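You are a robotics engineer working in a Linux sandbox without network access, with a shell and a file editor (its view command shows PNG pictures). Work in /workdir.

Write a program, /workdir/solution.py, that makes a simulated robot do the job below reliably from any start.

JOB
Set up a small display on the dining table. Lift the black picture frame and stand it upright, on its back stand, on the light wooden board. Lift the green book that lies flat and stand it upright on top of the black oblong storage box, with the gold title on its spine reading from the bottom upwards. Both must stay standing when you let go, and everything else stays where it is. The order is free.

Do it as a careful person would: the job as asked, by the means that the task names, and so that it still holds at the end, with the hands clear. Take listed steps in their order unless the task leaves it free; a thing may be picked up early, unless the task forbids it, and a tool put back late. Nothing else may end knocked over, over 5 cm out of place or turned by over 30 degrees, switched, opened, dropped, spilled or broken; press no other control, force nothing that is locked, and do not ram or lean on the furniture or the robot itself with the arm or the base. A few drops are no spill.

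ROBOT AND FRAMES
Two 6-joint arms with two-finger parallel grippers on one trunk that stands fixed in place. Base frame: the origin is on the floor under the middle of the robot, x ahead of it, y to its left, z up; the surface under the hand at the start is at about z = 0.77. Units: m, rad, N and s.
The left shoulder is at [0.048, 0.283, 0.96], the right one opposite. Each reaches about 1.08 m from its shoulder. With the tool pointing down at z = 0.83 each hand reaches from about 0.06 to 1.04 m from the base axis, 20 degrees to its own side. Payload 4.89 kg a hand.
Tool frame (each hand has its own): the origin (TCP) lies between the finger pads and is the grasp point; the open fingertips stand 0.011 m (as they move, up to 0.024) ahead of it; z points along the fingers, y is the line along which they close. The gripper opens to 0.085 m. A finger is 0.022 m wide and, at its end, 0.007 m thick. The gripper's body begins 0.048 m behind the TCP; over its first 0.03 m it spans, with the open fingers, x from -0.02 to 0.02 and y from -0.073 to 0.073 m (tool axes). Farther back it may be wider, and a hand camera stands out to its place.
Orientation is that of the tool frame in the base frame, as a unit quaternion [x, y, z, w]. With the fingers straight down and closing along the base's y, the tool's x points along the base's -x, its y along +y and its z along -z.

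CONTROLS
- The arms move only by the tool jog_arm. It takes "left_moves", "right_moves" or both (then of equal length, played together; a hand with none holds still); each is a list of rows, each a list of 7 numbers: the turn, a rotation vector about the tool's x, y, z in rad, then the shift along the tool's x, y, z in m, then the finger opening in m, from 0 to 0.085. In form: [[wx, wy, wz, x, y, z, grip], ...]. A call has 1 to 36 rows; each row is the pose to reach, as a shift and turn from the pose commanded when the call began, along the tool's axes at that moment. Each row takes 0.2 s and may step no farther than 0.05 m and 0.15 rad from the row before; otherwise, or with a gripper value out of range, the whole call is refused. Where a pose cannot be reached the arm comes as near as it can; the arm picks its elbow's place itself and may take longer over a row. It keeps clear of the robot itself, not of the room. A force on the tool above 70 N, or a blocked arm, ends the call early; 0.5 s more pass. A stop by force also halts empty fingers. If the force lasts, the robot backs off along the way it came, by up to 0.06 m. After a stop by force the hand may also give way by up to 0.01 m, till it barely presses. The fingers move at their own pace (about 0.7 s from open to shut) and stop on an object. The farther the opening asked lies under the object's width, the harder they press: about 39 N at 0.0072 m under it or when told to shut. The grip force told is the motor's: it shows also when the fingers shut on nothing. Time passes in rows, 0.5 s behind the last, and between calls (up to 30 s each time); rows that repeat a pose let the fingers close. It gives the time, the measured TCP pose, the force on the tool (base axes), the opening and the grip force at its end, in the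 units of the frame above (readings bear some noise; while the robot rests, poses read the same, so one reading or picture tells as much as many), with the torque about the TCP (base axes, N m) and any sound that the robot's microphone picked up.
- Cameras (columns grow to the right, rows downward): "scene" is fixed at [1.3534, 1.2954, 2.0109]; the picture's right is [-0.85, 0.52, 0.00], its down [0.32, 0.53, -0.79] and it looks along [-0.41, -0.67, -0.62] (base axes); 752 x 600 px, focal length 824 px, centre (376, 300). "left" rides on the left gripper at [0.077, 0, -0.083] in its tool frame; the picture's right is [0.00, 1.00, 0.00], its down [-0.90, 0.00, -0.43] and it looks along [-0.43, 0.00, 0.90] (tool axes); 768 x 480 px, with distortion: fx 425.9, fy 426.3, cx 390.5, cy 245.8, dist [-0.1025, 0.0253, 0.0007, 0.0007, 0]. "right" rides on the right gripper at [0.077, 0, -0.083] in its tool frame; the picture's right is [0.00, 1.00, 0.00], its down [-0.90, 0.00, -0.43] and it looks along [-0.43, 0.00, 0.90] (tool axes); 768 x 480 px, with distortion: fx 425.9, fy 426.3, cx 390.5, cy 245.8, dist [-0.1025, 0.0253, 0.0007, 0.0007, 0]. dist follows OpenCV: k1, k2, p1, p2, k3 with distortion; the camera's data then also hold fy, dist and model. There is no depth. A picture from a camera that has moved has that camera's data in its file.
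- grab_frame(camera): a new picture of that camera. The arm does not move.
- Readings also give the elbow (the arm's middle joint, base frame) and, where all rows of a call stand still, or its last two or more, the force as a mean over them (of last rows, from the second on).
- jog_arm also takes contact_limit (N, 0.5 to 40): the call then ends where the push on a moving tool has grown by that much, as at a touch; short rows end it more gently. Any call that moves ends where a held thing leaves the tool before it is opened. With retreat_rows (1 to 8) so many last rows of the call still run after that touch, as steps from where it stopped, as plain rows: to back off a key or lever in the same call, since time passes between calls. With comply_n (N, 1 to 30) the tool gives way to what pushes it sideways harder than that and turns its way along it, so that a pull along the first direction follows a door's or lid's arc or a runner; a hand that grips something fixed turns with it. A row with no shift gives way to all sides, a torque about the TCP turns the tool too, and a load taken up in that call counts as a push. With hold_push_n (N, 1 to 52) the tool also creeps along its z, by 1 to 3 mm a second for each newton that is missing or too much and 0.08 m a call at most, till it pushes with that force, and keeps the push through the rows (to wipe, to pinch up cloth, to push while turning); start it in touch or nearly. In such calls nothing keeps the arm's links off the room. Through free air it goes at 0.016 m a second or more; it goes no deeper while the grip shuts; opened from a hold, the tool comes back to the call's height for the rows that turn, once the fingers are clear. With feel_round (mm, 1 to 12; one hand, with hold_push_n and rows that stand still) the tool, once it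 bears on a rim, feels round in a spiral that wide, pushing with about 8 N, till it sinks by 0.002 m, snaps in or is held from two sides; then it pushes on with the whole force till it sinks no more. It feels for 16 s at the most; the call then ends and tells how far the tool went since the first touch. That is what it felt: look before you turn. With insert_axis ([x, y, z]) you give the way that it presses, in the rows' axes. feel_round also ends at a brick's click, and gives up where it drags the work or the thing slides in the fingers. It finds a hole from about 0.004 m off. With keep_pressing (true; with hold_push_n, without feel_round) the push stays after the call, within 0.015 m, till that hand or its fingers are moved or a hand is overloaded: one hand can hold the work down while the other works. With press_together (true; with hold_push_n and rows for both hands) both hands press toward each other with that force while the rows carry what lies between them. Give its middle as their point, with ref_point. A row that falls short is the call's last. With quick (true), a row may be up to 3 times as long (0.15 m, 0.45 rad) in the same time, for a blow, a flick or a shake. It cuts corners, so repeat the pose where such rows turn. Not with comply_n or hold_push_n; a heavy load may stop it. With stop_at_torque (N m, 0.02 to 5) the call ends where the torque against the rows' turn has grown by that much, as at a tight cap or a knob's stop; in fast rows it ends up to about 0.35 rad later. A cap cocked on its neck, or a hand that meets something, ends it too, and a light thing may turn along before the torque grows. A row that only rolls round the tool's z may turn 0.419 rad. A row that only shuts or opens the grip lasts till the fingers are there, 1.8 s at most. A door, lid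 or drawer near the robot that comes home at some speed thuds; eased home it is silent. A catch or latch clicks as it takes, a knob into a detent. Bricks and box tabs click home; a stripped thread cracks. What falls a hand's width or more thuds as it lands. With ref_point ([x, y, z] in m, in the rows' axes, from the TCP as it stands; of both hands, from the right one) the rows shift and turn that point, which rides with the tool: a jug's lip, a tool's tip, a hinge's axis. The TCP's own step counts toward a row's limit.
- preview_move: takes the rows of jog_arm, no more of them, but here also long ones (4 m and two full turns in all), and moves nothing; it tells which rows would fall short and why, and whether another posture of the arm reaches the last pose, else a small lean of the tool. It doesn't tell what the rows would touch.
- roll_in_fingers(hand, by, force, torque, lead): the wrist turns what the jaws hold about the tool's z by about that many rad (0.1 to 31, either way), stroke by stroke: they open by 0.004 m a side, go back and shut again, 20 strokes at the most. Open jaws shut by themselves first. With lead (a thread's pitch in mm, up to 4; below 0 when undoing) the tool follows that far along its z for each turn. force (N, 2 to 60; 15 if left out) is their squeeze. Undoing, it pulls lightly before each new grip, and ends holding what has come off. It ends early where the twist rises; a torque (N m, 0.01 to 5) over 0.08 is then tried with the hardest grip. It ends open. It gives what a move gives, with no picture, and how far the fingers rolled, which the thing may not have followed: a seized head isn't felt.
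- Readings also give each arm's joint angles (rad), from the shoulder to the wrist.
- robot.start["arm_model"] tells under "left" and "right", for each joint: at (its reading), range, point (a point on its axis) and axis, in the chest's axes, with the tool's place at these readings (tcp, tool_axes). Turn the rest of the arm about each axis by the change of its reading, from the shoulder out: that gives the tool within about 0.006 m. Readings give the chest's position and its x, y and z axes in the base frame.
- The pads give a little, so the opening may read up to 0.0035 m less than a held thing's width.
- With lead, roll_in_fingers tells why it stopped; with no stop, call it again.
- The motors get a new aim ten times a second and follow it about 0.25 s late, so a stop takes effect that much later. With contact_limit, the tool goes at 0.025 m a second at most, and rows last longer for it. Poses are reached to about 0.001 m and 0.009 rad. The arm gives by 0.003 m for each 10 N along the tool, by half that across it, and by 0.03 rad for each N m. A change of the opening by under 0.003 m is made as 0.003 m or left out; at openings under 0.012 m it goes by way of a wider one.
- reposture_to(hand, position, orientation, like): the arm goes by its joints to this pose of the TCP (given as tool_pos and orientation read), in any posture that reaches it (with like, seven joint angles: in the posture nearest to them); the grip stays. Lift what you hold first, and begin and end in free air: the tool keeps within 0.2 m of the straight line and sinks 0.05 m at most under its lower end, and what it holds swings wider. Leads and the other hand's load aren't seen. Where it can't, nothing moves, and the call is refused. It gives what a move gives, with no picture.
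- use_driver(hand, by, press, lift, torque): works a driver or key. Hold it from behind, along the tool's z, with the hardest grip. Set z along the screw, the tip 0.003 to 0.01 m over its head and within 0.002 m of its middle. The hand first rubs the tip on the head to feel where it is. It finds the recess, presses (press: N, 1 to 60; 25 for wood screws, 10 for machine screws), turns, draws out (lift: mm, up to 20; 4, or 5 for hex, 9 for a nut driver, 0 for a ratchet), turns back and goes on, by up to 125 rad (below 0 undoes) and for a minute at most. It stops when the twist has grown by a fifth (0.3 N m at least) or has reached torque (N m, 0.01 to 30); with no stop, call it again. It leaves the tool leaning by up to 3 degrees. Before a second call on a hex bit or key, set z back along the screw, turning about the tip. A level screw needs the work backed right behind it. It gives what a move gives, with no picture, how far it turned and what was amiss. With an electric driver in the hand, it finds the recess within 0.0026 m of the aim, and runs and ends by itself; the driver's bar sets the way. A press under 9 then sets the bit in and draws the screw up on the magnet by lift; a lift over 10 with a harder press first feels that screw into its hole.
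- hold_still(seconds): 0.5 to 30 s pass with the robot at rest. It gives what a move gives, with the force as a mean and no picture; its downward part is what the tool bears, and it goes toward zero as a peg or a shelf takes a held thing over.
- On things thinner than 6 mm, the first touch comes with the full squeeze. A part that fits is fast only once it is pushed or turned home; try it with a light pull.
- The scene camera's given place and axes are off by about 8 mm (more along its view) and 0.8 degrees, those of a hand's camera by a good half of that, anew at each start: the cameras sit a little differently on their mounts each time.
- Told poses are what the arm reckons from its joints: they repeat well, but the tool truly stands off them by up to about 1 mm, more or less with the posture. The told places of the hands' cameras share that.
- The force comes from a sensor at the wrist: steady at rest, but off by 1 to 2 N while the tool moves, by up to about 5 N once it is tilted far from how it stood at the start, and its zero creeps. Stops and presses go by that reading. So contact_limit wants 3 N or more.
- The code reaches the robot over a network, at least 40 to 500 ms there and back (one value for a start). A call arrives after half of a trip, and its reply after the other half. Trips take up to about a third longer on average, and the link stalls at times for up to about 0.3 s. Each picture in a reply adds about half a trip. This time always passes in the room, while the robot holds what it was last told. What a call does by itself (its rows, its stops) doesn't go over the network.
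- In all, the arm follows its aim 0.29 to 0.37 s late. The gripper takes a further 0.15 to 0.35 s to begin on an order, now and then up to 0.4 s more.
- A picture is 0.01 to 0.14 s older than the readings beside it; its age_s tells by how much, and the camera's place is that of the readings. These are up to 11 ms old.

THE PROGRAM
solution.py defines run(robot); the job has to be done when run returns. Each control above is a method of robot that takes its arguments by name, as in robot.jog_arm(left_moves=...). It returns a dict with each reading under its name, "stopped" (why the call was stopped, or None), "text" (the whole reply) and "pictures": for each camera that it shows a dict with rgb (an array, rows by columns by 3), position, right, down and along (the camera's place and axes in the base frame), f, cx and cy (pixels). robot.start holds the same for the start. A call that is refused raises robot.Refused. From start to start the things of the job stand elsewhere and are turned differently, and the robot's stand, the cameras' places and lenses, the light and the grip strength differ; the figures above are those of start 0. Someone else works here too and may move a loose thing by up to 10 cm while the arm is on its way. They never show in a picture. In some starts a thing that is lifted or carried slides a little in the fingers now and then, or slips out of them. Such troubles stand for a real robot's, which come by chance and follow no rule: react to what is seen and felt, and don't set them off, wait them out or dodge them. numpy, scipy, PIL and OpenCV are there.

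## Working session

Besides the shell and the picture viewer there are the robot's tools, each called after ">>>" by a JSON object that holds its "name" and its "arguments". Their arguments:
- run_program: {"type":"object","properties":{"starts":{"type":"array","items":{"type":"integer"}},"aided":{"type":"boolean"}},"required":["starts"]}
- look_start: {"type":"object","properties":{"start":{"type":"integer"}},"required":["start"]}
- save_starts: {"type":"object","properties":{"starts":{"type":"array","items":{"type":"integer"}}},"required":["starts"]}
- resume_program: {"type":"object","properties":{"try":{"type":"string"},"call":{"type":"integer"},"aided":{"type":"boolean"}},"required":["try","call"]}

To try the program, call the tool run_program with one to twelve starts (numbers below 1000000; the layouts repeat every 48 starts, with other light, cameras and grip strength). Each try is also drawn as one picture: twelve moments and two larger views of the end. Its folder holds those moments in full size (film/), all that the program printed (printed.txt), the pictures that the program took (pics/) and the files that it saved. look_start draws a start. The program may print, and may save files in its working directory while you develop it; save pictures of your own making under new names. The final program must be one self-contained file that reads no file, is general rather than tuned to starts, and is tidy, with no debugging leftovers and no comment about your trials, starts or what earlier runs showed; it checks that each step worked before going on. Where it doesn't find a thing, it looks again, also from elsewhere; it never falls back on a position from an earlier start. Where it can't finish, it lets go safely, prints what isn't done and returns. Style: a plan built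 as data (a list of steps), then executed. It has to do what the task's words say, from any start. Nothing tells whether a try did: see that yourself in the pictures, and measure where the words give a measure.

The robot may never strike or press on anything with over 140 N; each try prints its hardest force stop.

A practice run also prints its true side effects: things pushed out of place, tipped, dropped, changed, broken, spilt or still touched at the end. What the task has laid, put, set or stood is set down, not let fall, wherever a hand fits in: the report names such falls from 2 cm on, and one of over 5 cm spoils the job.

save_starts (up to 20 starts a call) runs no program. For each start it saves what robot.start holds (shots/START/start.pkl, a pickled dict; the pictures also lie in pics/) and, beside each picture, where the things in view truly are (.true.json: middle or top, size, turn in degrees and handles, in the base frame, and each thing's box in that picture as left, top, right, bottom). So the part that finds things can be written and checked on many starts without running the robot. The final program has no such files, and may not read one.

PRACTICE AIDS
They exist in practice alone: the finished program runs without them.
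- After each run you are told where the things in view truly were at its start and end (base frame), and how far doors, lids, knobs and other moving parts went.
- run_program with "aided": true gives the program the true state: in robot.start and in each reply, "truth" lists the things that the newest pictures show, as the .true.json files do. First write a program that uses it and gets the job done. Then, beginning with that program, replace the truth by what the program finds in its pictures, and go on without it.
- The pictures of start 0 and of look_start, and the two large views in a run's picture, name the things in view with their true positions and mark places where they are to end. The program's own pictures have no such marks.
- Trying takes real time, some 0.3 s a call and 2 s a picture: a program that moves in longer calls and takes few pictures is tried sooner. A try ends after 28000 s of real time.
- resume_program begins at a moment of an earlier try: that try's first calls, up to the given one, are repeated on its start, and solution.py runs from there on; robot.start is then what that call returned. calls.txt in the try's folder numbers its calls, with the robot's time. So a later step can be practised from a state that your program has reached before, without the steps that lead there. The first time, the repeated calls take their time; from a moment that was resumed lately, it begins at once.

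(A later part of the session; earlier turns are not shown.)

```bash
cd /workdir && ls -la . dev dev/parts runs && cat dev/parts/10_geometry.py dev/parts/15_things.py
```

```text
.:
total 68
drwxr-xr-x  7 agent agent  4096 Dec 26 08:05 .
drwxr-xr-x 22 root  root   4096 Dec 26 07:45 ..
drwxr-xr-x  3 agent agent  4096 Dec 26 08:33 dev
drwxr-xr-x  2 agent agent  4096 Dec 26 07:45 pics
drwxr-xr-x 22 agent agent  4096 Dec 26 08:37 runs
drwxr-xr-x 38 agent agent  4096 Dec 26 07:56 shots
-rw-r--r--  1 agent agent 40343 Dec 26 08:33 solution.py
drwxr-xr-x  3 agent agent  4096 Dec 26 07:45 start0

dev:
total 24056
drwxr-xr-x 3 agent agent    4096 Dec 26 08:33 .
drwxr-xr-x 7 agent agent    4096 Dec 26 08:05 ..
-rw-r--r-- 1 agent agent   34632 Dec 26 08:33 _all.py
-rw-r--r-- 1 agent agent    5711 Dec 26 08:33 aided1.py
-rw-r--r-- 1 agent agent    4418 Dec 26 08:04 exp1.py
-rw-r--r-- 1 agent agent    1280 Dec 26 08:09 exp2.py
-rw-r--r-- 1 agent agent     952 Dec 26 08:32 exp3.py
-rw-r--r-- 1 agent agent    2940 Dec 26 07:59 kin0.py
-rw-r--r-- 1 agent agent    1647 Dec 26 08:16 lib.py
drwxr-xr-x 2 agent agent    4096 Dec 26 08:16 parts
-rw-r--r-- 1 agent agent    1227 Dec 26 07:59 reach.py
-rw-r--r-- 1 agent agent 3748702 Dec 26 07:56 sheet0.png
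-rw-r--r-- 1 agent agent 3878487 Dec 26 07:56 sheet1.png
-rw-r--r-- 1 agent agent 4043802 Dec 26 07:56 sheet2.png
-rw-r--r-- 1 agent agent 3772622 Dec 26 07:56 sheet3.png
-rw-r--r-- 1 agent agent 3760558 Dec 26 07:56 sheet4.png
-rw-r--r-- 1 agent agent 4113461 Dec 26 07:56 sheet5.png
-rw-r--r-- 1 agent agent     798 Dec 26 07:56 summ.py
-rw-r--r-- 1 agent agent     961 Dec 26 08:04 t1.py
-rw-r--r-- 1 agent agent     703 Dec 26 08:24 t2.py
-rw-r--r-- 1 agent agent     885 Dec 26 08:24 t3.py
-rw-r--r-- 1 agent agent    1380 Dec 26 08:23 t4.py
-rw-r--r-- 1 agent agent     626 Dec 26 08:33 t5.py
-rw-r--r-- 1 agent agent     633 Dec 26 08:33 t6.py
-rw-r--r-- 1 agent agent 1174894 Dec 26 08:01 v.png
-rw-r--r-- 1 agent agent     805 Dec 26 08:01 z.py
-rw-r--r-- 1 agent agent    1044 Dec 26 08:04 z2.py

dev/parts:
total 52
drwxr-xr-x 2 agent agent  4096 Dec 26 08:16 .
drwxr-xr-x 3 agent agent  4096 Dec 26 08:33 ..
-rw-r--r-- 1 agent agent  2703 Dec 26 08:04 10_geometry.py
-rw-r--r-- 1 agent agent  1669 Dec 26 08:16 15_things.py
-rw-r--r-- 1 agent agent 11231 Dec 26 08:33 20_arm.py
-rw-r--r-- 1 agent agent  4467 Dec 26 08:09 30_rig.py
-rw-r--r-- 1 agent agent 14562 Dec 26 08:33 40_plans.py

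runs:
total 88
drwxr-xr-x 22 agent agent 4096 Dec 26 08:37 .
drwxr-xr-x  7 agent agent 4096 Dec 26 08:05 ..
drwxr-xr-x  4 agent agent 4096 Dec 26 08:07 003_start5
drwxr-xr-x  4 agent agent 4096 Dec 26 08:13 004_start23
drwxr-xr-x  4 agent agent 4096 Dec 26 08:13 004_start29
drwxr-xr-x  4 agent agent 4096 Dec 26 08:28 005_start0
drwxr-xr-x  4 agent agent 4096 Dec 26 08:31 005_start10
drwxr-xr-x  4 agent agent 4096 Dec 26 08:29 005_start21
drwxr-xr-x  4 agent agent 4096 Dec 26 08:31 005_start24
drwxr-xr-x  4 agent agent 4096 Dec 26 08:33 006_start5
drwxr-xr-x  4 agent agent 4096 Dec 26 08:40 007_start0
drwxr-xr-x  4 agent agent 4096 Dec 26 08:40 007_start1
drwxr-xr-x  4 agent agent 4096 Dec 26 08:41 007_start11
drwxr-xr-x  4 agent agent 4096 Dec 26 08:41 007_start12
drwxr-xr-x  4 agent agent 4096 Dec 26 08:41 007_start13
drwxr-xr-x  4 agent agent 4096 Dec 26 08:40 007_start2
drwxr-xr-x  4 agent agent 4096 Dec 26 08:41 007_start3
drwxr-xr-x  4 agent agent 4096 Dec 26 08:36 007_start4
drwxr-xr-x  4 agent agent 4096 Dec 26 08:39 007_start6
drwxr-xr-x  4 agent agent 4096 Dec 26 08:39 007_start7
drwxr-xr-x  4 agent agent 4096 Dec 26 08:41 007_start8
drwxr-xr-x  4 agent agent 4096 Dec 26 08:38 007_start9
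import itertools
from collections import namedtuple

import cv2
import numpy as np
from scipy.spatial.transform import Rotation

X, Y, UP = np.eye(3)
TABLE_Z = 0.77
OPEN = 0.085


# ---------------------------------------------------------------- geometry

def pose(rotation=np.eye(3), place=(0, 0, 0)):
    result = np.eye(4)
    result[:3, :3], result[:3, 3] = rotation, place
    return result


def shift(offset):
    return pose(place=offset)


def turn(axis, angle, about=(0, 0, 0)):
    rotation = Rotation.from_rotvec(np.asarray(axis, float) * angle).as_matrix()
    return pose(rotation, about - rotation @ about)


def inverse(p):
    return pose(p[:3, :3].T, -p[:3, :3].T @ p[:3, 3])


def apply(p, points):
    """Carry points (k, 3) by one pose or by a stack of poses."""
    return np.asarray(points, float) @ np.swapaxes(p[..., :3, :3], -1, -2) + p[..., None, :3, 3]


def unit(v):
    return v / np.maximum(np.linalg.norm(v, axis=-1, keepdims=True), 1e-12)


def rotvec(p):
    return Rotation.from_matrix(p[..., :3, :3]).as_rotvec()


def gap(a, b):
    """Distance and angle between two poses."""
    return np.linalg.norm(a[:3, 3] - b[:3, 3]), np.linalg.norm(rotvec(inverse(a) @ b))


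def line(a, b, step=0.015, swing=0.06):
    """Poses from a (left out) straight to b."""
    distance, angle = gap(a, b)
    count = max(1, int(np.ceil(max(distance / step, angle / swing))))
    t = np.arange(1, count + 1)[:, None] / count
    result = np.tile(np.eye(4), (count, 1, 1))
    result[:, :3, :3] = a[:3, :3] @ Rotation.from_rotvec(t * rotvec(inverse(a) @ b)).as_matrix()
    result[:, :3, 3] = a[:3, 3] + t * (b[:3, 3] - a[:3, 3])
    return result


def polyline(*poses):
    return np.concatenate([poses[0][None]] + [line(a, b) for a, b in zip(poses, poses[1:])])


class Block(namedtuple("Block", "pose half girth", defaults=(0.0,))):
    """A box, widened by girth round its own z: with no half width, a cylinder."""

    def distance(self, points):
        out = np.maximum(np.abs((points - self.pose[:3, 3]) @ self.pose[:3, :3]) - self.half, 0)
        return np.hypot(np.maximum(np.hypot(out[..., 0], out[..., 1]) - self.girth, 0), out[..., 2])

    def moved(self, p):
        return self._replace(pose=p @ self.pose)

    def corners(self):
        return apply(self.pose, np.array(list(itertools.product((-1, 1), repeat=3))) * self.half)

    def lattice(self, spacing=0.035):
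        axes = [np.linspace(-h, h, int(np.ceil(2 * h / spacing)) + 1) for h in self.half]
        return apply(self.pose, list(itertools.product(*axes)))


def block(low, high):
    low, high = np.array(low, float), np.array(high, float)
    return Block(shift((low + high) / 2), (high - low) / 2)

# ---------------------------------------------------------------- the things
# Each has its origin in the middle of its underside as it stands, z up, x along its width.
# The frame's back stand points along its +y. The book's title reads along its +z.

FRAME_HEIGHT, FRAME_DEPTH, FRAME_THICK = 0.33, 0.122, 0.022
BOOK_HEIGHT, BOOK_THICK = 0.2, 0.026
BOARD_TOP, BOX_TOP, CANISTER_TOP = 0.02, 0.125, 0.15
SHAPES = {
    "frame": [block((-0.145, -FRAME_THICK / 2, 0), (0.145, FRAME_THICK / 2, FRAME_HEIGHT)),
              block((-0.05, FRAME_THICK / 2, 0), (0.05, FRAME_DEPTH - FRAME_THICK / 2, 0.008))],
    "book": [block((-0.075, -BOOK_THICK / 2, 0), (0.075, BOOK_THICK / 2, BOOK_HEIGHT))],
    "board": [block((-0.15, -0.1, 0), (0.15, 0.1, BOARD_TOP))],
    "box": [block((-0.145, -0.12, 0), (0.145, 0.12, BOX_TOP))],
    "canister": [Block(shift(UP * CANISTER_TOP / 2), UP * CANISTER_TOP / 2, 0.05)],
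}
# Other furniture stands beside the table, so the arms keep out of there.
BESIDE_TABLE = [block((0.62, 0.6, 0), (2, 2, 1.07)), block((0.35, 0.74, 0), (2, 2, 1.4)),
                block((-1, -2, 0), (2, -0.95, 2.5))]


def solids(world, without=()):
    return [part.moved(place) for name, place in world.items() if name not in without for part in SHAPES[name]]


def corners(name, place):
    return apply(place, np.concatenate([part.corners() for part in SHAPES[name]]))


def middle(name, place):
    return (place @ SHAPES[name][0].pose)[:3, 3]


def heading(place):
    return np.arctan2(place[1, 0], place[0, 0])


def standing(x, y, z, yaw):
    return shift((x, y, z)) @ turn(UP, yaw)


def wrap(angle):
    return (angle + np.pi) % (2 * np.pi) - np.pi
```

```bash
cd /workdir && cat dev/parts/20_arm.py dev/parts/30_rig.py
```

```text
# ---------------------------------------------------------------- the arms' shape and reach

ROBOT_STAND = [block((-0.14, -0.58, 0.7), (0.2, 0.58, 0.80)),
               Block(shift((-0.07, 0, 1.4)), np.array([0, 0, 0.7]), 0.04)]


def hand_spheres(opening):
    """Centres (tool frame) and radii of spheres that cover the gripper and its camera."""
    spheres = [(0, 0, z, 0.044) for z in (-0.20, -0.16, -0.122)]
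    spheres += [(0.085, 0, -0.095, 0.022), (0.055, 0, -0.112, 0.014), (-0.044, 0, -0.107, 0.028),
                (0, 0, -0.07, 0.024)]
    for side in (-1, 1):
        spheres += [(0, side * 0.032, -0.075, 0.024), (0, side * (0.03 + 0.27 * opening), -0.062, 0.022),
                    (0, side * (0.012 + opening / 2), -0.034, 0.019),
                    (0, side * (0.006 + opening / 2), -0.012, 0.013),
                    (0, side * (0.003 + opening / 2), 0.008 - 0.09 * opening, 0.012)]
    spheres = np.array(spheres)
    return spheres[:, :3], spheres[:, 3]


class Arm:
    """Closed-form kinematics of one arm. The right arm is worked out as a mirrored left one."""

    def __init__(self, name, start):
        model = start["arm_model"][name]
        points, axes, limits = (np.delete(np.array(model[key], float), 2, 0) for key in ("point", "axis", "range"))
        self.name = name
        self.mirror = np.array([1, 1 if name == "left" else -1, 1.0])
        self.base = (points[0] + start["chest position"]) * self.mirror
        self.low, self.high = limits[:, 0] + 0.04, limits[:, 1] - 0.04
        # The elbow is never quite straight, and neither it nor the wrist folds so far that the arm meets itself.
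        self.low[2], self.high[2], self.low[4], self.high[4] = 0.12, 2.735, -2.58, 2.58
        self.upper = np.linalg.norm(np.cross(points[2] - points[1], axes[1]))
        self.fore = np.linalg.norm(np.cross(points[3] - points[2], axes[1]))
        self.inset = abs((points[4] - points[0]) @ axes[1])
        self.wrist = np.linalg.norm(points[5] - points[4] - ((points[5] - points[4]) @ axes[5]) * axes[5])
        self.hand = abs((model["tcp"] - points[4]) @ axes[5])

    def _chain(self, q):
        q1, q2, q3, q4, q5, q6 = np.atleast_2d(q).T[..., None]
        out, side = np.cos(q1) * X - np.sin(q1) * Y, np.sin(q1) * X + np.cos(q1) * Y
        pitch = q2 + q3 - q4
        along, across = np.cos(pitch) * out - np.sin(pitch) * UP, np.sin(pitch) * out + np.cos(pitch) * UP
        elbow = self.base + self.upper * (np.sin(q2) * out + np.cos(q2) * UP)
        wrist = elbow + self.fore * (np.sin(q2 + q3) * out + np.cos(q2 + q3) * UP)
        centre = wrist - self.inset * side + self.wrist * along
        z = -np.cos(q5) * side - np.sin(q5) * across
        x = -np.cos(q6) * along + np.sin(q6) * np.cross(z, along)
        tool = np.tile(np.eye(4), (len(z), 1, 1))
        tool[:, :3, :3] = np.stack([x, np.cross(z, x), z], -1) * np.outer(self.mirror, self.mirror)
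        tool[:, :3, 3] = (centre + self.hand * z) * self.mirror
        return tool, side, elbow, wrist, centre, along, z

    def tool(self, q):
        return self._chain(q)[0].reshape(np.shape(q)[:-1] + (4, 4))

    def outreach(self, q):
        """How far the wrist stands out from the arm's upright axis."""
        _, side, _, _, centre, _, _ = self._chain(q)
        return ((centre - self.base) * np.cross(side, UP)).sum(1)

    def joints(self, tools, bend):
        """Joint angles for a stack of tool poses, the wrist bent one way (+1) or the other; NaN out of reach."""
        rotation = tools[:, :3, :3] * np.outer(self.mirror, self.mirror)
        x, z = rotation[:, :, 0], rotation[:, :, 2]
        centre = tools[:, :3, 3] * self.mirror - self.hand * z - self.base
        with np.errstate(invalid="ignore", divide="ignore"):
            q1 = -np.arctan2(centre[:, 1], centre[:, 0]) - np.arcsin(self.inset / np.hypot(*centre[:, :2].T))
            out = np.outer(np.cos(q1), X) - np.outer(np.sin(q1), Y)
            q5 = bend * np.arccos(np.clip(-(z * np.cross(UP, out)).sum(1), -1, 1))
            pitch = np.arctan2(-bend * (z * out).sum(1), -bend * z[:, 2])
            along = np.cos(pitch)[:, None] * out - np.outer(np.sin(pitch), UP)
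            wrist = centre - self.wrist * along
            ahead, above = (wrist * out).sum(1), wrist[:, 2]
            q3 = np.arccos((ahead ** 2 + above ** 2 - self.upper ** 2 - self.fore ** 2) / (2 * self.upper * self.fore))
            q2 = np.arctan2(ahead, above) - np.arctan2(self.fore * np.sin(q3), self.upper + self.fore * np.cos(q3))
            q4 = (q2 + q3 - pitch - self.low[3]) % (2 * np.pi) + self.low[3]
            q6 = np.arctan2((x * np.cross(z, along)).sum(1), -(x * along).sum(1))
        q = np.stack([q1, q2, q3, q4, q5, q6], 1)
        q[~((q > self.low) & (q < self.high)).all(1)] = np.nan
        return q

    def spheres(self, q, opening):
        """Tool poses, and the centres, radii and link numbers of spheres that cover the arm."""
        tool, side, elbow, wrist, centre, along, z = self._chain(q)
        base = self.base + 0 * side
        capsules = [(0, base - 0.1 * UP, base + 0.015 * UP, 0.064, 3),
                    (0, base - 0.05 * side, base - 0.155 * side, 0.062, 3),
                    (1, base - 0.138 * side, elbow - 0.138 * side, 0.052, 10),
                    (2, elbow - 0.147 * side, elbow - 0.01 * side, 0.058, 4),
                    (3, elbow - 0.007 * side, wrist - 0.007 * side, 0.042, 11),
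                    (4, wrist + 0.013 * side, wrist - self.inset * side, 0.043, 5),
                    (4, centre - 0.115 * along, centre, 0.043, 4),
                    (5, centre - 0.02 * z, centre + 0.02 * z, 0.043, 2)]
        centres = [np.stack([a + t * (b - a) for t in np.linspace(0, 1, n)], 1) * self.mirror
                   for _, a, b, _, n in capsules]
        radii = [np.full(n, radius) for _, _, _, radius, n in capsules]
        links = [np.full(n, link) for link, _, _, _, n in capsules]
        on_hand, hand_radii = hand_spheres(opening)
        return (tool, np.concatenate(centres + [apply(tool, on_hand)], 1),
                np.concatenate(radii + [hand_radii]), np.concatenate(links + [np.full(len(on_hand), 6)]))


def sphere_gap(centres_a, radii_a, centres_b, radii_b):
    squares = ((centres_a ** 2).sum(-1)[..., :, None] + (centres_b ** 2).sum(-1)[..., None, :]
               - 2 * centres_a @ np.swapaxes(centres_b, -1, -2))
    return (np.sqrt(np.maximum(squares, 0)) - radii_a[:, None] - radii_b).min((-1, -2))


class Space:
    """The room that one arm has among the obstacles and the other arm, with a load (tool-frame blocks) or none."""

    def __init__(self, arm, obstacles, other=None, opening=OPEN, load=(), rule=None):
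        self.arm, self.obstacles, self.other = arm, list(obstacles) + ROBOT_STAND, other
        self.opening, self.rule = opening, rule
        self.load = np.concatenate([part.lattice() for part in load]) if load else None

    def clearance(self, q):
        """Least gap at each row of joint angles; -1 where they can't be had."""
        q = np.atleast_2d(q)
        result = np.full(len(q), -1.0)
        valid = ~np.isnan(q).any(1)
        if valid.any():
            result[valid] = self._clearance(q[valid])
        return result

    def _clearance(self, q):
        tool, centres, radii, links = self.arm.spheres(q, self.opening)
        if self.load is not None:
            centres = np.concatenate([centres, apply(tool, self.load)], 1)
            radii = np.concatenate([radii, np.zeros(len(self.load))])
            links = np.concatenate([links, np.full(len(self.load), 7)])
        moving, moving_radii = centres[:, links > 0], radii[links > 0]
        gaps = [(moving[..., 2] - moving_radii - TABLE_Z).min(1), self.arm.outreach(q) - 0.06]
        gaps += [(obstacle.distance(moving) - moving_radii).min(1) for obstacle in self.obstacles]
        for far, near in ((links >= 4, links <= 1), (links >= 6, (links == 2) | (links == 3)), (links == 7, links == 4)):
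            if far.any():
                gaps.append(sphere_gap(centres[:, far], radii[far], centres[:, near], radii[near]))
        if self.other is not None:
            gaps.append(sphere_gap(moving, moving_radii, *self.other) - 0.02)
        if self.rule is not None:
            gaps.append(np.where(self.rule(tool), 1.0, -1.0))
        return np.min(gaps, 0)

    def follows(self, tools, bend, margin):
        """Joint angles along a run of tool poses, or None if the arm can't follow it smoothly and clear of all."""
        q = self.arm.joints(tools, bend)
        if np.isnan(q).any() or (np.abs(q[:, 4]) < 0.37).any() or (np.abs(np.diff(q, axis=0)) > 0.4).any():
            return None
        return q if self.clearance(q).min() >= margin else None

    def free(self, a, b, margin):
        # A straight wrist can only be passed through, briskly: there the tool's pose doesn't fix the joints.
        if min(abs(a[4]), abs(b[4])) < 0.35 or (a[4] * b[4] < 0 and np.abs(b - a).max() > abs(b[4] - a[4])):
            return False
        q = np.linspace(a, b, int(np.abs(b - a).max() / 0.04) + 2)
        return self.clearance(q[::5]).min() >= margin and self.clearance(q).min() >= margin

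    def route(self, a, b, margin=0.03, tries=1500):
        """Joint-space corners of a free way from a to b (two trees grown toward each other), or None."""
        margin = min(margin, self.clearance([a, b]).min() - 0.003)
        if self.free(a, b, margin):
            return [a, b]
        rng = np.random.default_rng(0)
        low = np.maximum(np.minimum(a, b) - 0.8, self.arm.low)
        high = np.minimum(np.maximum(a, b) + 0.8, self.arm.high)
        trees = [[[a]], [[b]]]
        for count in range(tries):
            grown, other = trees[count % 2], trees[1 - count % 2]
            aim = rng.uniform(low, high) if rng.random() < 0.5 else a + rng.random() * (b - a) + rng.normal(0, 0.4, 6)
            aim = np.clip(aim, low, high)
            way = min(grown, key=lambda w: np.linalg.norm(w[-1] - aim))
            new = way[-1] + (aim - way[-1]) * min(1, 0.6 / np.linalg.norm(aim - way[-1]))
            if not self.free(way[-1], new, margin):
                continue
            grown.append(way + [new])
            rest = min(other, key=lambda w: np.linalg.norm(w[-1] - new))
            if self.free(new, rest[-1], margin):
                whole = grown[-1] + rest[::-1]
                return self._shortened(whole[::-1] if count % 2 else whole, margin, rng)
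        return None

    def _shortened(self, corners, margin, rng):
        for _ in range(40):
            if len(corners) < 3:
                break
            i, j = sorted(rng.choice(len(corners) - 1, 2, replace=False))
            a = corners[i] + rng.random() * (corners[i + 1] - corners[i])
            b = corners[j] + rng.random() * (corners[j + 1] - corners[j])
            if self.free(a, b, margin):
                corners = corners[:i + 1] + [a, b] + corners[j + 1:]
        kept = [0]
        while kept[-1] < len(corners) - 1:
            i = kept[-1]
            kept.append(next((j for j in range(len(corners) - 1, i + 1, -1)
                              if self.free(corners[i], corners[j], margin)), i + 1))
        return [corners[i] for i in kept]

# ---------------------------------------------------------------- moving the robot

Pace = namedtuple("Pace", "step swing")
BRISK, CARRY, GENTLE = Pace(0.04, 0.12), Pace(0.022, 0.08), Pace(0.01, 0.04)


class Trouble(Exception):
    """A step did not work out; the message says how."""


class Rig:
    """The robot with its latest readings, moved along paths of joint angles."""

    def __init__(self, robot):
        self.robot, self.reading = robot, robot.start
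        self.arms = {hand: Arm(hand, robot.start) for hand in ("left", "right")}
        self.opening = dict.fromkeys(self.arms, OPEN)

    def tool(self, hand):
        return pose(Rotation.from_quat(self.reading[hand + "_orientation"]).as_matrix(),
                    self.reading[hand + "_tool_pos"])

    def joints(self, hand):
        return np.delete(self.reading[hand + "_joint angles"], 2)

    def bend(self, hand):
        return 1 if self.joints(hand)[4] > 0 else -1

    def width(self, hand):
        return self.reading[hand + "_gripper_width"]

    def spheres(self, hand):
        _, centres, radii, _ = self.arms[hand].spheres(self.joints(hand), self.width(hand))
        return centres[0], radii

    def _jog(self, hand, tools, openings=None, **options):
        relative = inverse(self.tool(hand)) @ tools
        if openings is None:
            openings = np.full(len(tools), self.opening[hand])
        rows = np.column_stack([rotvec(relative), relative[:, :3, 3], openings])
        self.reading = self.robot.jog_arm(**{hand + "_moves": rows.tolist()}, **options)
        return self.reading["stopped"]

    def follow(self, hand, q, pace, **options):
        """Run along joint angles, easing in and out. Returns why it stopped early, or None."""
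        arm = self.arms[hand]
        q = np.vstack([self.joints(hand), q])
        q = np.vstack([q[:1]] + [np.linspace(a, b, int(np.abs(b - a).max() / 0.02) + 2)[1:] for a, b in zip(q, q[1:])])
        tools = arm.tool(q)
        steps = np.linalg.inv(tools[:-1]) @ tools[1:]
        rows = np.max([np.linalg.norm(steps[:, :3, 3], axis=1) / pace.step,
                       np.linalg.norm(rotvec(steps), axis=1) / pace.swing,
                       np.abs(np.diff(q, axis=0)).max(1) / (1.3 * pace.swing)], 0)
        clock = np.concatenate([[0], np.cumsum(rows + 1e-6)])
        begin = 0.0
        while begin < clock[-1]:
            end = clock[-1]
            if end - begin > 32:
                # A call must not end where the wrist is straight: there its way on is ambiguous.
                ends = clock[(clock > begin + 8) & (clock < min(begin + 32, end - 4)) & (np.abs(q[:, 4]) > 0.35)]
                end = ends[-1] if len(ends) else begin + 32
            count = int(np.ceil(end - begin)) + 2
            speed = np.minimum(np.minimum(np.arange(1, count + 1), np.arange(count, 0, -1)) / 3, 1)
            moments = begin + (end - begin) * np.cumsum(speed) / speed.sum()
            aims = np.column_stack([np.interp(moments, clock, angle) for angle in q.T])
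            stopped = self._jog(hand, arm.tool(aims), **options)
            if stopped:
                return stopped
            if np.abs(self.joints(hand) - aims[-1]).max() > 0.25 or gap(self.tool(hand), arm.tool(aims[-1]))[0] > 0.015:
                return "the arm left its way"
            begin = end
        return None

    def go(self, hand, q, pace, **options):
        stopped = self.follow(hand, q, pace, **options)
        if stopped:
            raise Trouble(f"the {hand} arm stopped: {stopped}")

    def straight(self, hand, tool):
        """Joint angles along a straight way from here to a tool pose."""
        q = self.arms[hand].joints(line(self.tool(hand), tool), self.bend(hand))
        if np.isnan(q).any():
            raise Trouble(f"the {hand} arm can't reach there")
        return q

    def set_fingers(self, hand, opening, rows=1):
        """Bring the fingers to an opening, spread over so many rows, and let them settle."""
        ramp = np.linspace(self.width(hand), opening, rows + 1)[1:]
        self.opening[hand] = opening
        openings = np.clip(np.concatenate([ramp, [opening] * 2]), 0, OPEN)
        self._jog(hand, np.tile(self.tool(hand), (len(openings), 1, 1)), openings)

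    def feel(self, hand):
        """The steady force on the tool."""
        self.reading = self.robot.hold_still(seconds=0.5)
        return np.array(self.reading.get(hand + "_mean force", self.reading[hand + "_force"]))
```

```bash
cd /workdir && cat dev/parts/40_plans.py
```

```text
# ---------------------------------------------------------------- planning the handling

GRIP_DEPTH = 0.021
BACK_OFF = 0.07
HOVER = 0.03
MARGIN = 0.012

# enter: joint angles from the waiting pose to the thing; tip: those that tilt it, the fingers narrowed round it;
# grip: the tool's pose in the thing's frame once the fingers are shut.
Pick = namedtuple("Pick", "key bend enter narrow tip grip")


def pinch(place, slant, roll):
    """Tool pose that closes across a thing's y and points down its z, slanted toward its x."""
    y, z = roll * Y, np.sin(slant) * X - np.cos(slant) * UP
    return pose(np.stack([np.cross(y, z), y, z], 1), place)


def top_grips(height):
    """Grips over the middle of the top edge: from anywhere else a thing would swivel between the pads."""
    for slant in (0, 5, -5, 10, -10, 15, -15, 22, -22, 30, -30, 37, -37):
        for roll in (1, -1):
            if abs(slant) < 25 or roll * slant < 0:
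                yield (slant, roll), pinch(UP * (height - GRIP_DEPTH), np.radians(slant), roll)


def backed(tool, distance=BACK_OFF):
    return tool @ shift((0, 0, -distance))


def raised(tool, height):
    return shift(UP * height) @ tool


def straddling_width(tool):
    """Opening at which fingers that lean across the frame's top bar are just clear of it (tool in its frame)."""
    for opening in np.arange(FRAME_THICK, OPEN, 0.002):
        tip = 0.024 - 0.013 * (opening / OPEN) ** 2
        pads = apply(tool, list(itertools.product((-0.011, 0.011), (-opening / 2, opening / 2),
                                                  np.linspace(-0.045, tip, 16))))
        pads = pads[pads[:, 2] < FRAME_HEIGHT]
        if np.abs(pads[:, 1]).min() > FRAME_THICK / 2 + 0.003:
            return opening
    return None


class Planner:
    """Ways for one hand to take and place one thing, in the world as last seen."""

    def __init__(self, rig, world, hand, name):
        self.rig, self.world, self.hand, self.name = rig, world, hand, name
        self.arm = rig.arms[hand]
        self.other = rig.spheres("left" if hand == "right" else "right")

    def space(self, without=(), grip=None, rule=None):
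        if grip is None:
            return Space(self.arm, solids(self.world, without) + BESIDE_TABLE, self.other)
        load = [part.moved(inverse(grip)) for part in SHAPES[self.name]]
        return Space(self.arm, solids(self.world, (self.name,) + without) + BESIDE_TABLE, self.other, 0.025, load, rule)

    def plain_pick(self, key, grip, bend, back_off=BACK_OFF):
        tool = self.world[self.name] @ grip
        enter = self.space((self.name,)).follows(polyline(backed(tool, back_off), tool), bend, MARGIN)
        return None if enter is None else Pick(key, bend, enter, None, None, grip)

    def leaves(self, tool, bend):
        """Joint angles that take the open hand off a thing which it has set down, or None."""
        homeward = unit((self.arm.base * self.arm.mirror - tool[:3, 3]) * (1, 1, 0))
        for up, back in ((BACK_OFF, 0), (0.045, 0)):
            clear = backed(tool, up / -tool[2, 2])
            way = self.space((self.name,)).follows(
                polyline(tool, clear, shift(0.05 * homeward + 0.015 * UP) @ clear), bend, MARGIN)
            if way is not None:
                return way
        return None

    # The frame.

    def tipping_pick(self, key, grip, lean):
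        """For a frame too far off for an upright hand: straddle its top bar leaning, then tip it toward the robot."""
        frame = self.world["frame"]
        side = np.sign((self.arm.base * self.arm.mirror - frame[:3, 3]) @ frame[:3, 1])
        edge = Y * (FRAME_DEPTH - FRAME_THICK / 2 if side > 0 else -FRAME_THICK / 2)
        leaning = turn(X, -side * lean, grip[:3, 3]) @ grip
        narrow = straddling_width(leaning)
        space = self.space(("frame",))
        waiting = raised(backed(frame @ leaning, 0.05), 0.03)
        enter = space.follows(polyline(waiting, frame @ leaning), 1, MARGIN)
        if narrow is None or enter is None:
            return
        for tilt in np.radians(np.arange(5, 31, 3)):
            tools = [frame @ turn(X, -side * tilt * t, edge) @ turn(X, -side * lean * (1 - t), grip[:3, 3]) @ grip
                     for t in np.linspace(0, 1, 25)]
            tip = space.follows(np.array(tools), 1, MARGIN)
            if tip is not None:
                yield Pick(key, 1, enter, narrow, tip, grip)

    def frame_picks(self, favourite=None):
        options = {(slant, roll, lean): grip for lean in (0, 10, 18, 26, 34, 42)
                   for (slant, roll), grip in top_grips(FRAME_HEIGHT)}
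        for key in sorted(options, key=lambda k: (k != favourite, abs(k[0]) + 2 * k[2] + 20 * (k[2] > 0))):
            if key[2]:
                yield from itertools.islice(self.tipping_pick(key, options[key], np.radians(key[2])), 3)
            elif pick := self.plain_pick(key, options[key], 1):
                yield pick

    def frame_goals(self):
        centred = shift((0, FRAME_THICK / 2 - FRAME_DEPTH / 2, BOARD_TOP))
        return [self.world["board"] @ turn(UP, half_turn) @ centred for half_turn in (0, np.pi)]

    def frame_carry(self, tool, grip, tries=40):
        """From the tool's pose with the frame in it: joint angles to just over the board, and the frame's goal."""
        frame = tool @ inverse(grip)
        space, rng = self.space(grip=grip), np.random.default_rng(0)
        lowest = corners("frame", frame)[:, 2].min()
        lifted = raised(tool, max(0.0, TABLE_Z + BOARD_TOP + HOVER - lowest))
        lift = self.space(("frame",)).follows(polyline(tool, lifted), 1, MARGIN)
        if lift is None:
            return None
        margin = min(0.025, space.clearance(lift[-1])[0] - 0.003)
        ends = []
        for goal in self.frame_goals():
            down = self.space(("frame",)).follows(polyline(raised(goal @ grip, HOVER), goal @ grip), 1, MARGIN)
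            if down is not None and self.leaves(goal @ grip, 1) is not None:
                # Of the two ways round, only one stays within the range of the last joint.
                short = wrap(heading(goal) - heading(frame))
                ends += [(goal, swing) for swing in (short, short - np.sign(short) * 2 * np.pi) if abs(swing) < 4.8]
        ends.sort(key=lambda end: abs(end[1]))
        here = np.append(tool[:2, 3] - grip[0, 3] * frame[:2, 0], heading(frame))
        for attempt, (goal, swing) in itertools.product(range(tries), ends):
            there = np.append(goal[:2, 3], here[2] + swing)
            # It is drawn in before it is turned, so that it sweeps nothing that stands farther out on the table.
            first, last = here + (there - here) * (0.35, 0.35, 0), here + (there - here) * (1, 1, 1)
            height = TABLE_Z + BOARD_TOP + HOVER + (0.17 if attempt > 0.7 * tries else 0)
            if attempt:
                first[:2] += rng.normal(0, 0.06, 2)
                last[:2] += rng.normal(0, 0.1, 2)
                first[0], last[0] = min(first[0], max(here[0] - 0.08, 0.8)), min(last[0], 0.85)
            stations = [standing(x, y, height, yaw) @ grip for x, y, yaw in np.linspace(first, last, 4)]
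            over = raised(goal @ grip, height - goal[2, 3])
            way = space.follows(polyline(lifted, *stations, over, raised(goal @ grip, HOVER)), 1,
                                min(margin, 0.025 if attempt < tries / 2 else MARGIN))
            if way is not None:
                return np.vstack([lift, way]), goal
        return None

    def frame_plan(self, favourite):
        for pick in itertools.islice(self.frame_picks(favourite), 60):
            tool = self.arm.tool((pick.enter if pick.tip is None else pick.tip)[-1])
            if self.frame_carry(tool, pick.grip, 14):
                return pick
        return None

    # The book. Its width is kept level on the way, so that its weight never twists it between the pads.

    def book_goals(self, grip):
        """Upright places on the box, the most central and square ones first, with what each costs."""
        box = self.world["box"]
        x, y, yaw = np.meshgrid(np.arange(-0.1, 0.101, 0.02), np.arange(-0.08, 0.081, 0.02),
                                np.radians(np.arange(0, 360, 15)))
        x, y, yaw = x.ravel(), y.ravel(), yaw.ravel()
        (long, short, _), (wide, thick, _) = SHAPES["box"][0].half, SHAPES["book"][0].half
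        cos, sin = np.abs(np.cos(yaw)), np.abs(np.sin(yaw))
        rim = np.minimum(long - np.abs(x) - wide * cos - thick * sin, short - np.abs(y) - wide * sin - thick * cos)
        cost = np.hypot(x, y) + 0.015 * (cos * sin > 0.01) + 3 * np.maximum(0.04 - rim, 0)
        goals = np.tile(np.eye(4), (len(x), 1, 1))
        goals[:, :3, :3] = Rotation.from_rotvec(np.outer(yaw, UP)).as_matrix()
        goals[:, :3, 3] = np.column_stack([x, y, np.full(len(x), BOX_TOP)])
        goals = box @ goals
        elbow = self.arm.joints(raised(goals @ grip, HOVER + 0.02), 1)[:, 2]
        cost += 0.1 * np.maximum(0.45 - elbow, 0)
        usable = np.flatnonzero((rim > 0.022) & ~np.isnan(elbow))
        return [(cost[i], goals[i]) for i in usable[np.argsort(cost[usable])]]

    @staticmethod
    def attitude(tool, grip):
        """The gripped book as (x, y, z of the grip, heading of its width, its tilt about that)."""
        book = tool @ inverse(grip)
        unturned = turn(UP, -heading(book)) @ book
        return np.append(tool[:3, 3], [heading(book), np.arctan2(unturned[2, 1], unturned[2, 2])])

    @staticmethod
    def level_way(grip, *attitudes):
        hold = pose(grip[:3, :3])
        counts = [int(np.abs((b - a) / (0.015, 0.015, 0.015, 0.05, 0.05)).max()) + 2 for a, b in zip(attitudes, attitudes[1:])]
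        return np.array([standing(*a[:4]) @ turn(X, a[4]) @ hold
                         for a in np.vstack([np.linspace(a, b, n) for a, b, n in zip(attitudes, attitudes[1:], counts)])])

    def wrist_flip(self, tool, grip, rng):
        """A flat book is reached with the wrist bent back. One try at joint angles that bring the wrist over."""
        space = self.space(grip=grip)
        start = self.arm.joints(tool[None], -1)[0]
        q1, q2, q3, pitch = rng.uniform((-0.45, -0.45, 1.5, 0), (0.35, 0.35, 2.4, 0.5))
        q = np.linspace((q1, q2, q3, q2 + q3 - np.pi / 2, -0.8, start[5]),
                        (q1, q2, q3, q2 + q3 - pitch, 0.8, start[5] + np.pi / 2 - pitch), 40)
        for _ in range(4):
            slope = [(self.arm.tool(q + nudge * np.eye(6)[5]) @ inverse(grip))[:, 2, 0] for nudge in (0, 1e-3)]
            q[:, 5] -= np.clip(1e-3 * slope[0] / (slope[1] - slope[0]), -0.5, 0.5)
        if (q < self.arm.low).any() or (q > self.arm.high).any() or np.abs(np.diff(q, axis=0)).max() > 0.15:
            return None
        if space.clearance(q).min() < 0.035:
            return None
        here, there = self.attitude(tool, grip), self.attitude(self.arm.tool(q[0]), grip)
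        there[3] = here[3] + wrap(there[3] - here[3])
        way = space.follows(self.level_way(grip, here, there), -1, min(0.03, space.clearance(start)[0] - 0.003))
        return None if way is None or np.abs(way[-1] - q[0]).max() > 0.15 else np.vstack([way, q[1:]])

    def book_approach(self, tool, grip, goals, margin=0.025):
        """Joint angles from a tool pose (wrist bent forward) to just over the first goal that can be had."""
        space, here = self.space(grip=grip), self.attitude(tool, grip)
        margin = min(margin, space.clearance(self.arm.joints(tool[None], 1))[0] - 0.003)
        cheapest = goals[0][0] if goals else 0
        ranked = sorted(goals[:60], key=lambda g: g[0] + 0.012 * abs(wrap(heading(g[1]) - here[3])))
        for cost, goal in ranked[:8]:
            there = self.attitude(raised(goal @ grip, HOVER), grip)
            there[3] = here[3] + wrap(there[3] - here[3])
            hanging = here + (there - here) * (0.5, 0.5, 0, 0.5, 1)
            hanging[2] = max(there[2] + 0.03, min(here[2], there[2] + 0.1))
            if cost > cheapest + 0.04 or self.leaves(goal @ grip, 1) is None:
                continue
            for stations in ([hanging], []) if abs(here[4]) > 0.2 else ([], [hanging]):
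                way = space.follows(self.level_way(grip, here, *stations, there), 1, margin)
                if way is not None:
                    return way, goal
        return None

    def book_carry(self, tool, grip, bend, tries=150):
        """From the tool's pose with the book in it: joint angles to just over the box, and the book's goal."""
        lifted, goals = raised(tool, 0.04), self.book_goals(grip)
        lift = self.space(("book",)).follows(polyline(tool, lifted), bend, 0.005)
        if lift is None or not goals:
            return None
        if bend > 0:
            found = self.book_approach(lifted, grip, goals)
            return found and (np.vstack([lift, found[0]]), found[1])
        rng = np.random.default_rng(0)
        flips = itertools.islice(filter(lambda q: q is not None, (self.wrist_flip(lifted, grip, rng) for _ in range(tries))), 12)
        for flip in sorted(flips, key=self.effort):
            if found := self.book_approach(self.arm.tool(flip[-1]), grip, goals):
                return np.vstack([lift, flip, found[0]]), found[1]
        return None

    def effort(self, q):
        """Low for a way that stays low, ends near the box and keeps well clear of everything."""
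        places = self.arm.tool(q)[:, :3, 3]
        return (2 * places[:, 2].max() + np.linalg.norm(places[-1, :2] - self.world["box"][:2, 3])
                - 2 * min(0.08, self.space(("book",)).clearance(q[-40:]).min()))

    def book_plan(self, favourite):
        bend = 1 if self.world["book"][2, 2] > 0.9 else -1
        picks = []
        for key, grip in top_grips(BOOK_HEIGHT):
            pick, goals = self.plain_pick(key, grip, bend, 0.048), self.book_goals(grip)
            if pick and goals:
                tight = max(0.0, 0.04 - self.space(("book", "canister")).clearance(pick.enter).min())
                picks.append((goals[0][0] + 0.0005 * abs(key[0]) + tight - 0.03 * (key == favourite), pick))
        for _, pick in sorted(picks, key=lambda p: p[0]):
            if self.book_carry(self.world["book"] @ pick.grip, pick.grip, bend):
                return pick
        return None

    def plan(self, favourite=None):
        return (self.frame_plan if self.name == "frame" else self.book_plan)(favourite)

    def carry(self, tool, grip, bend):
        return self.frame_carry(tool, grip) if self.name == "frame" else self.book_carry(tool, grip, bend)
```

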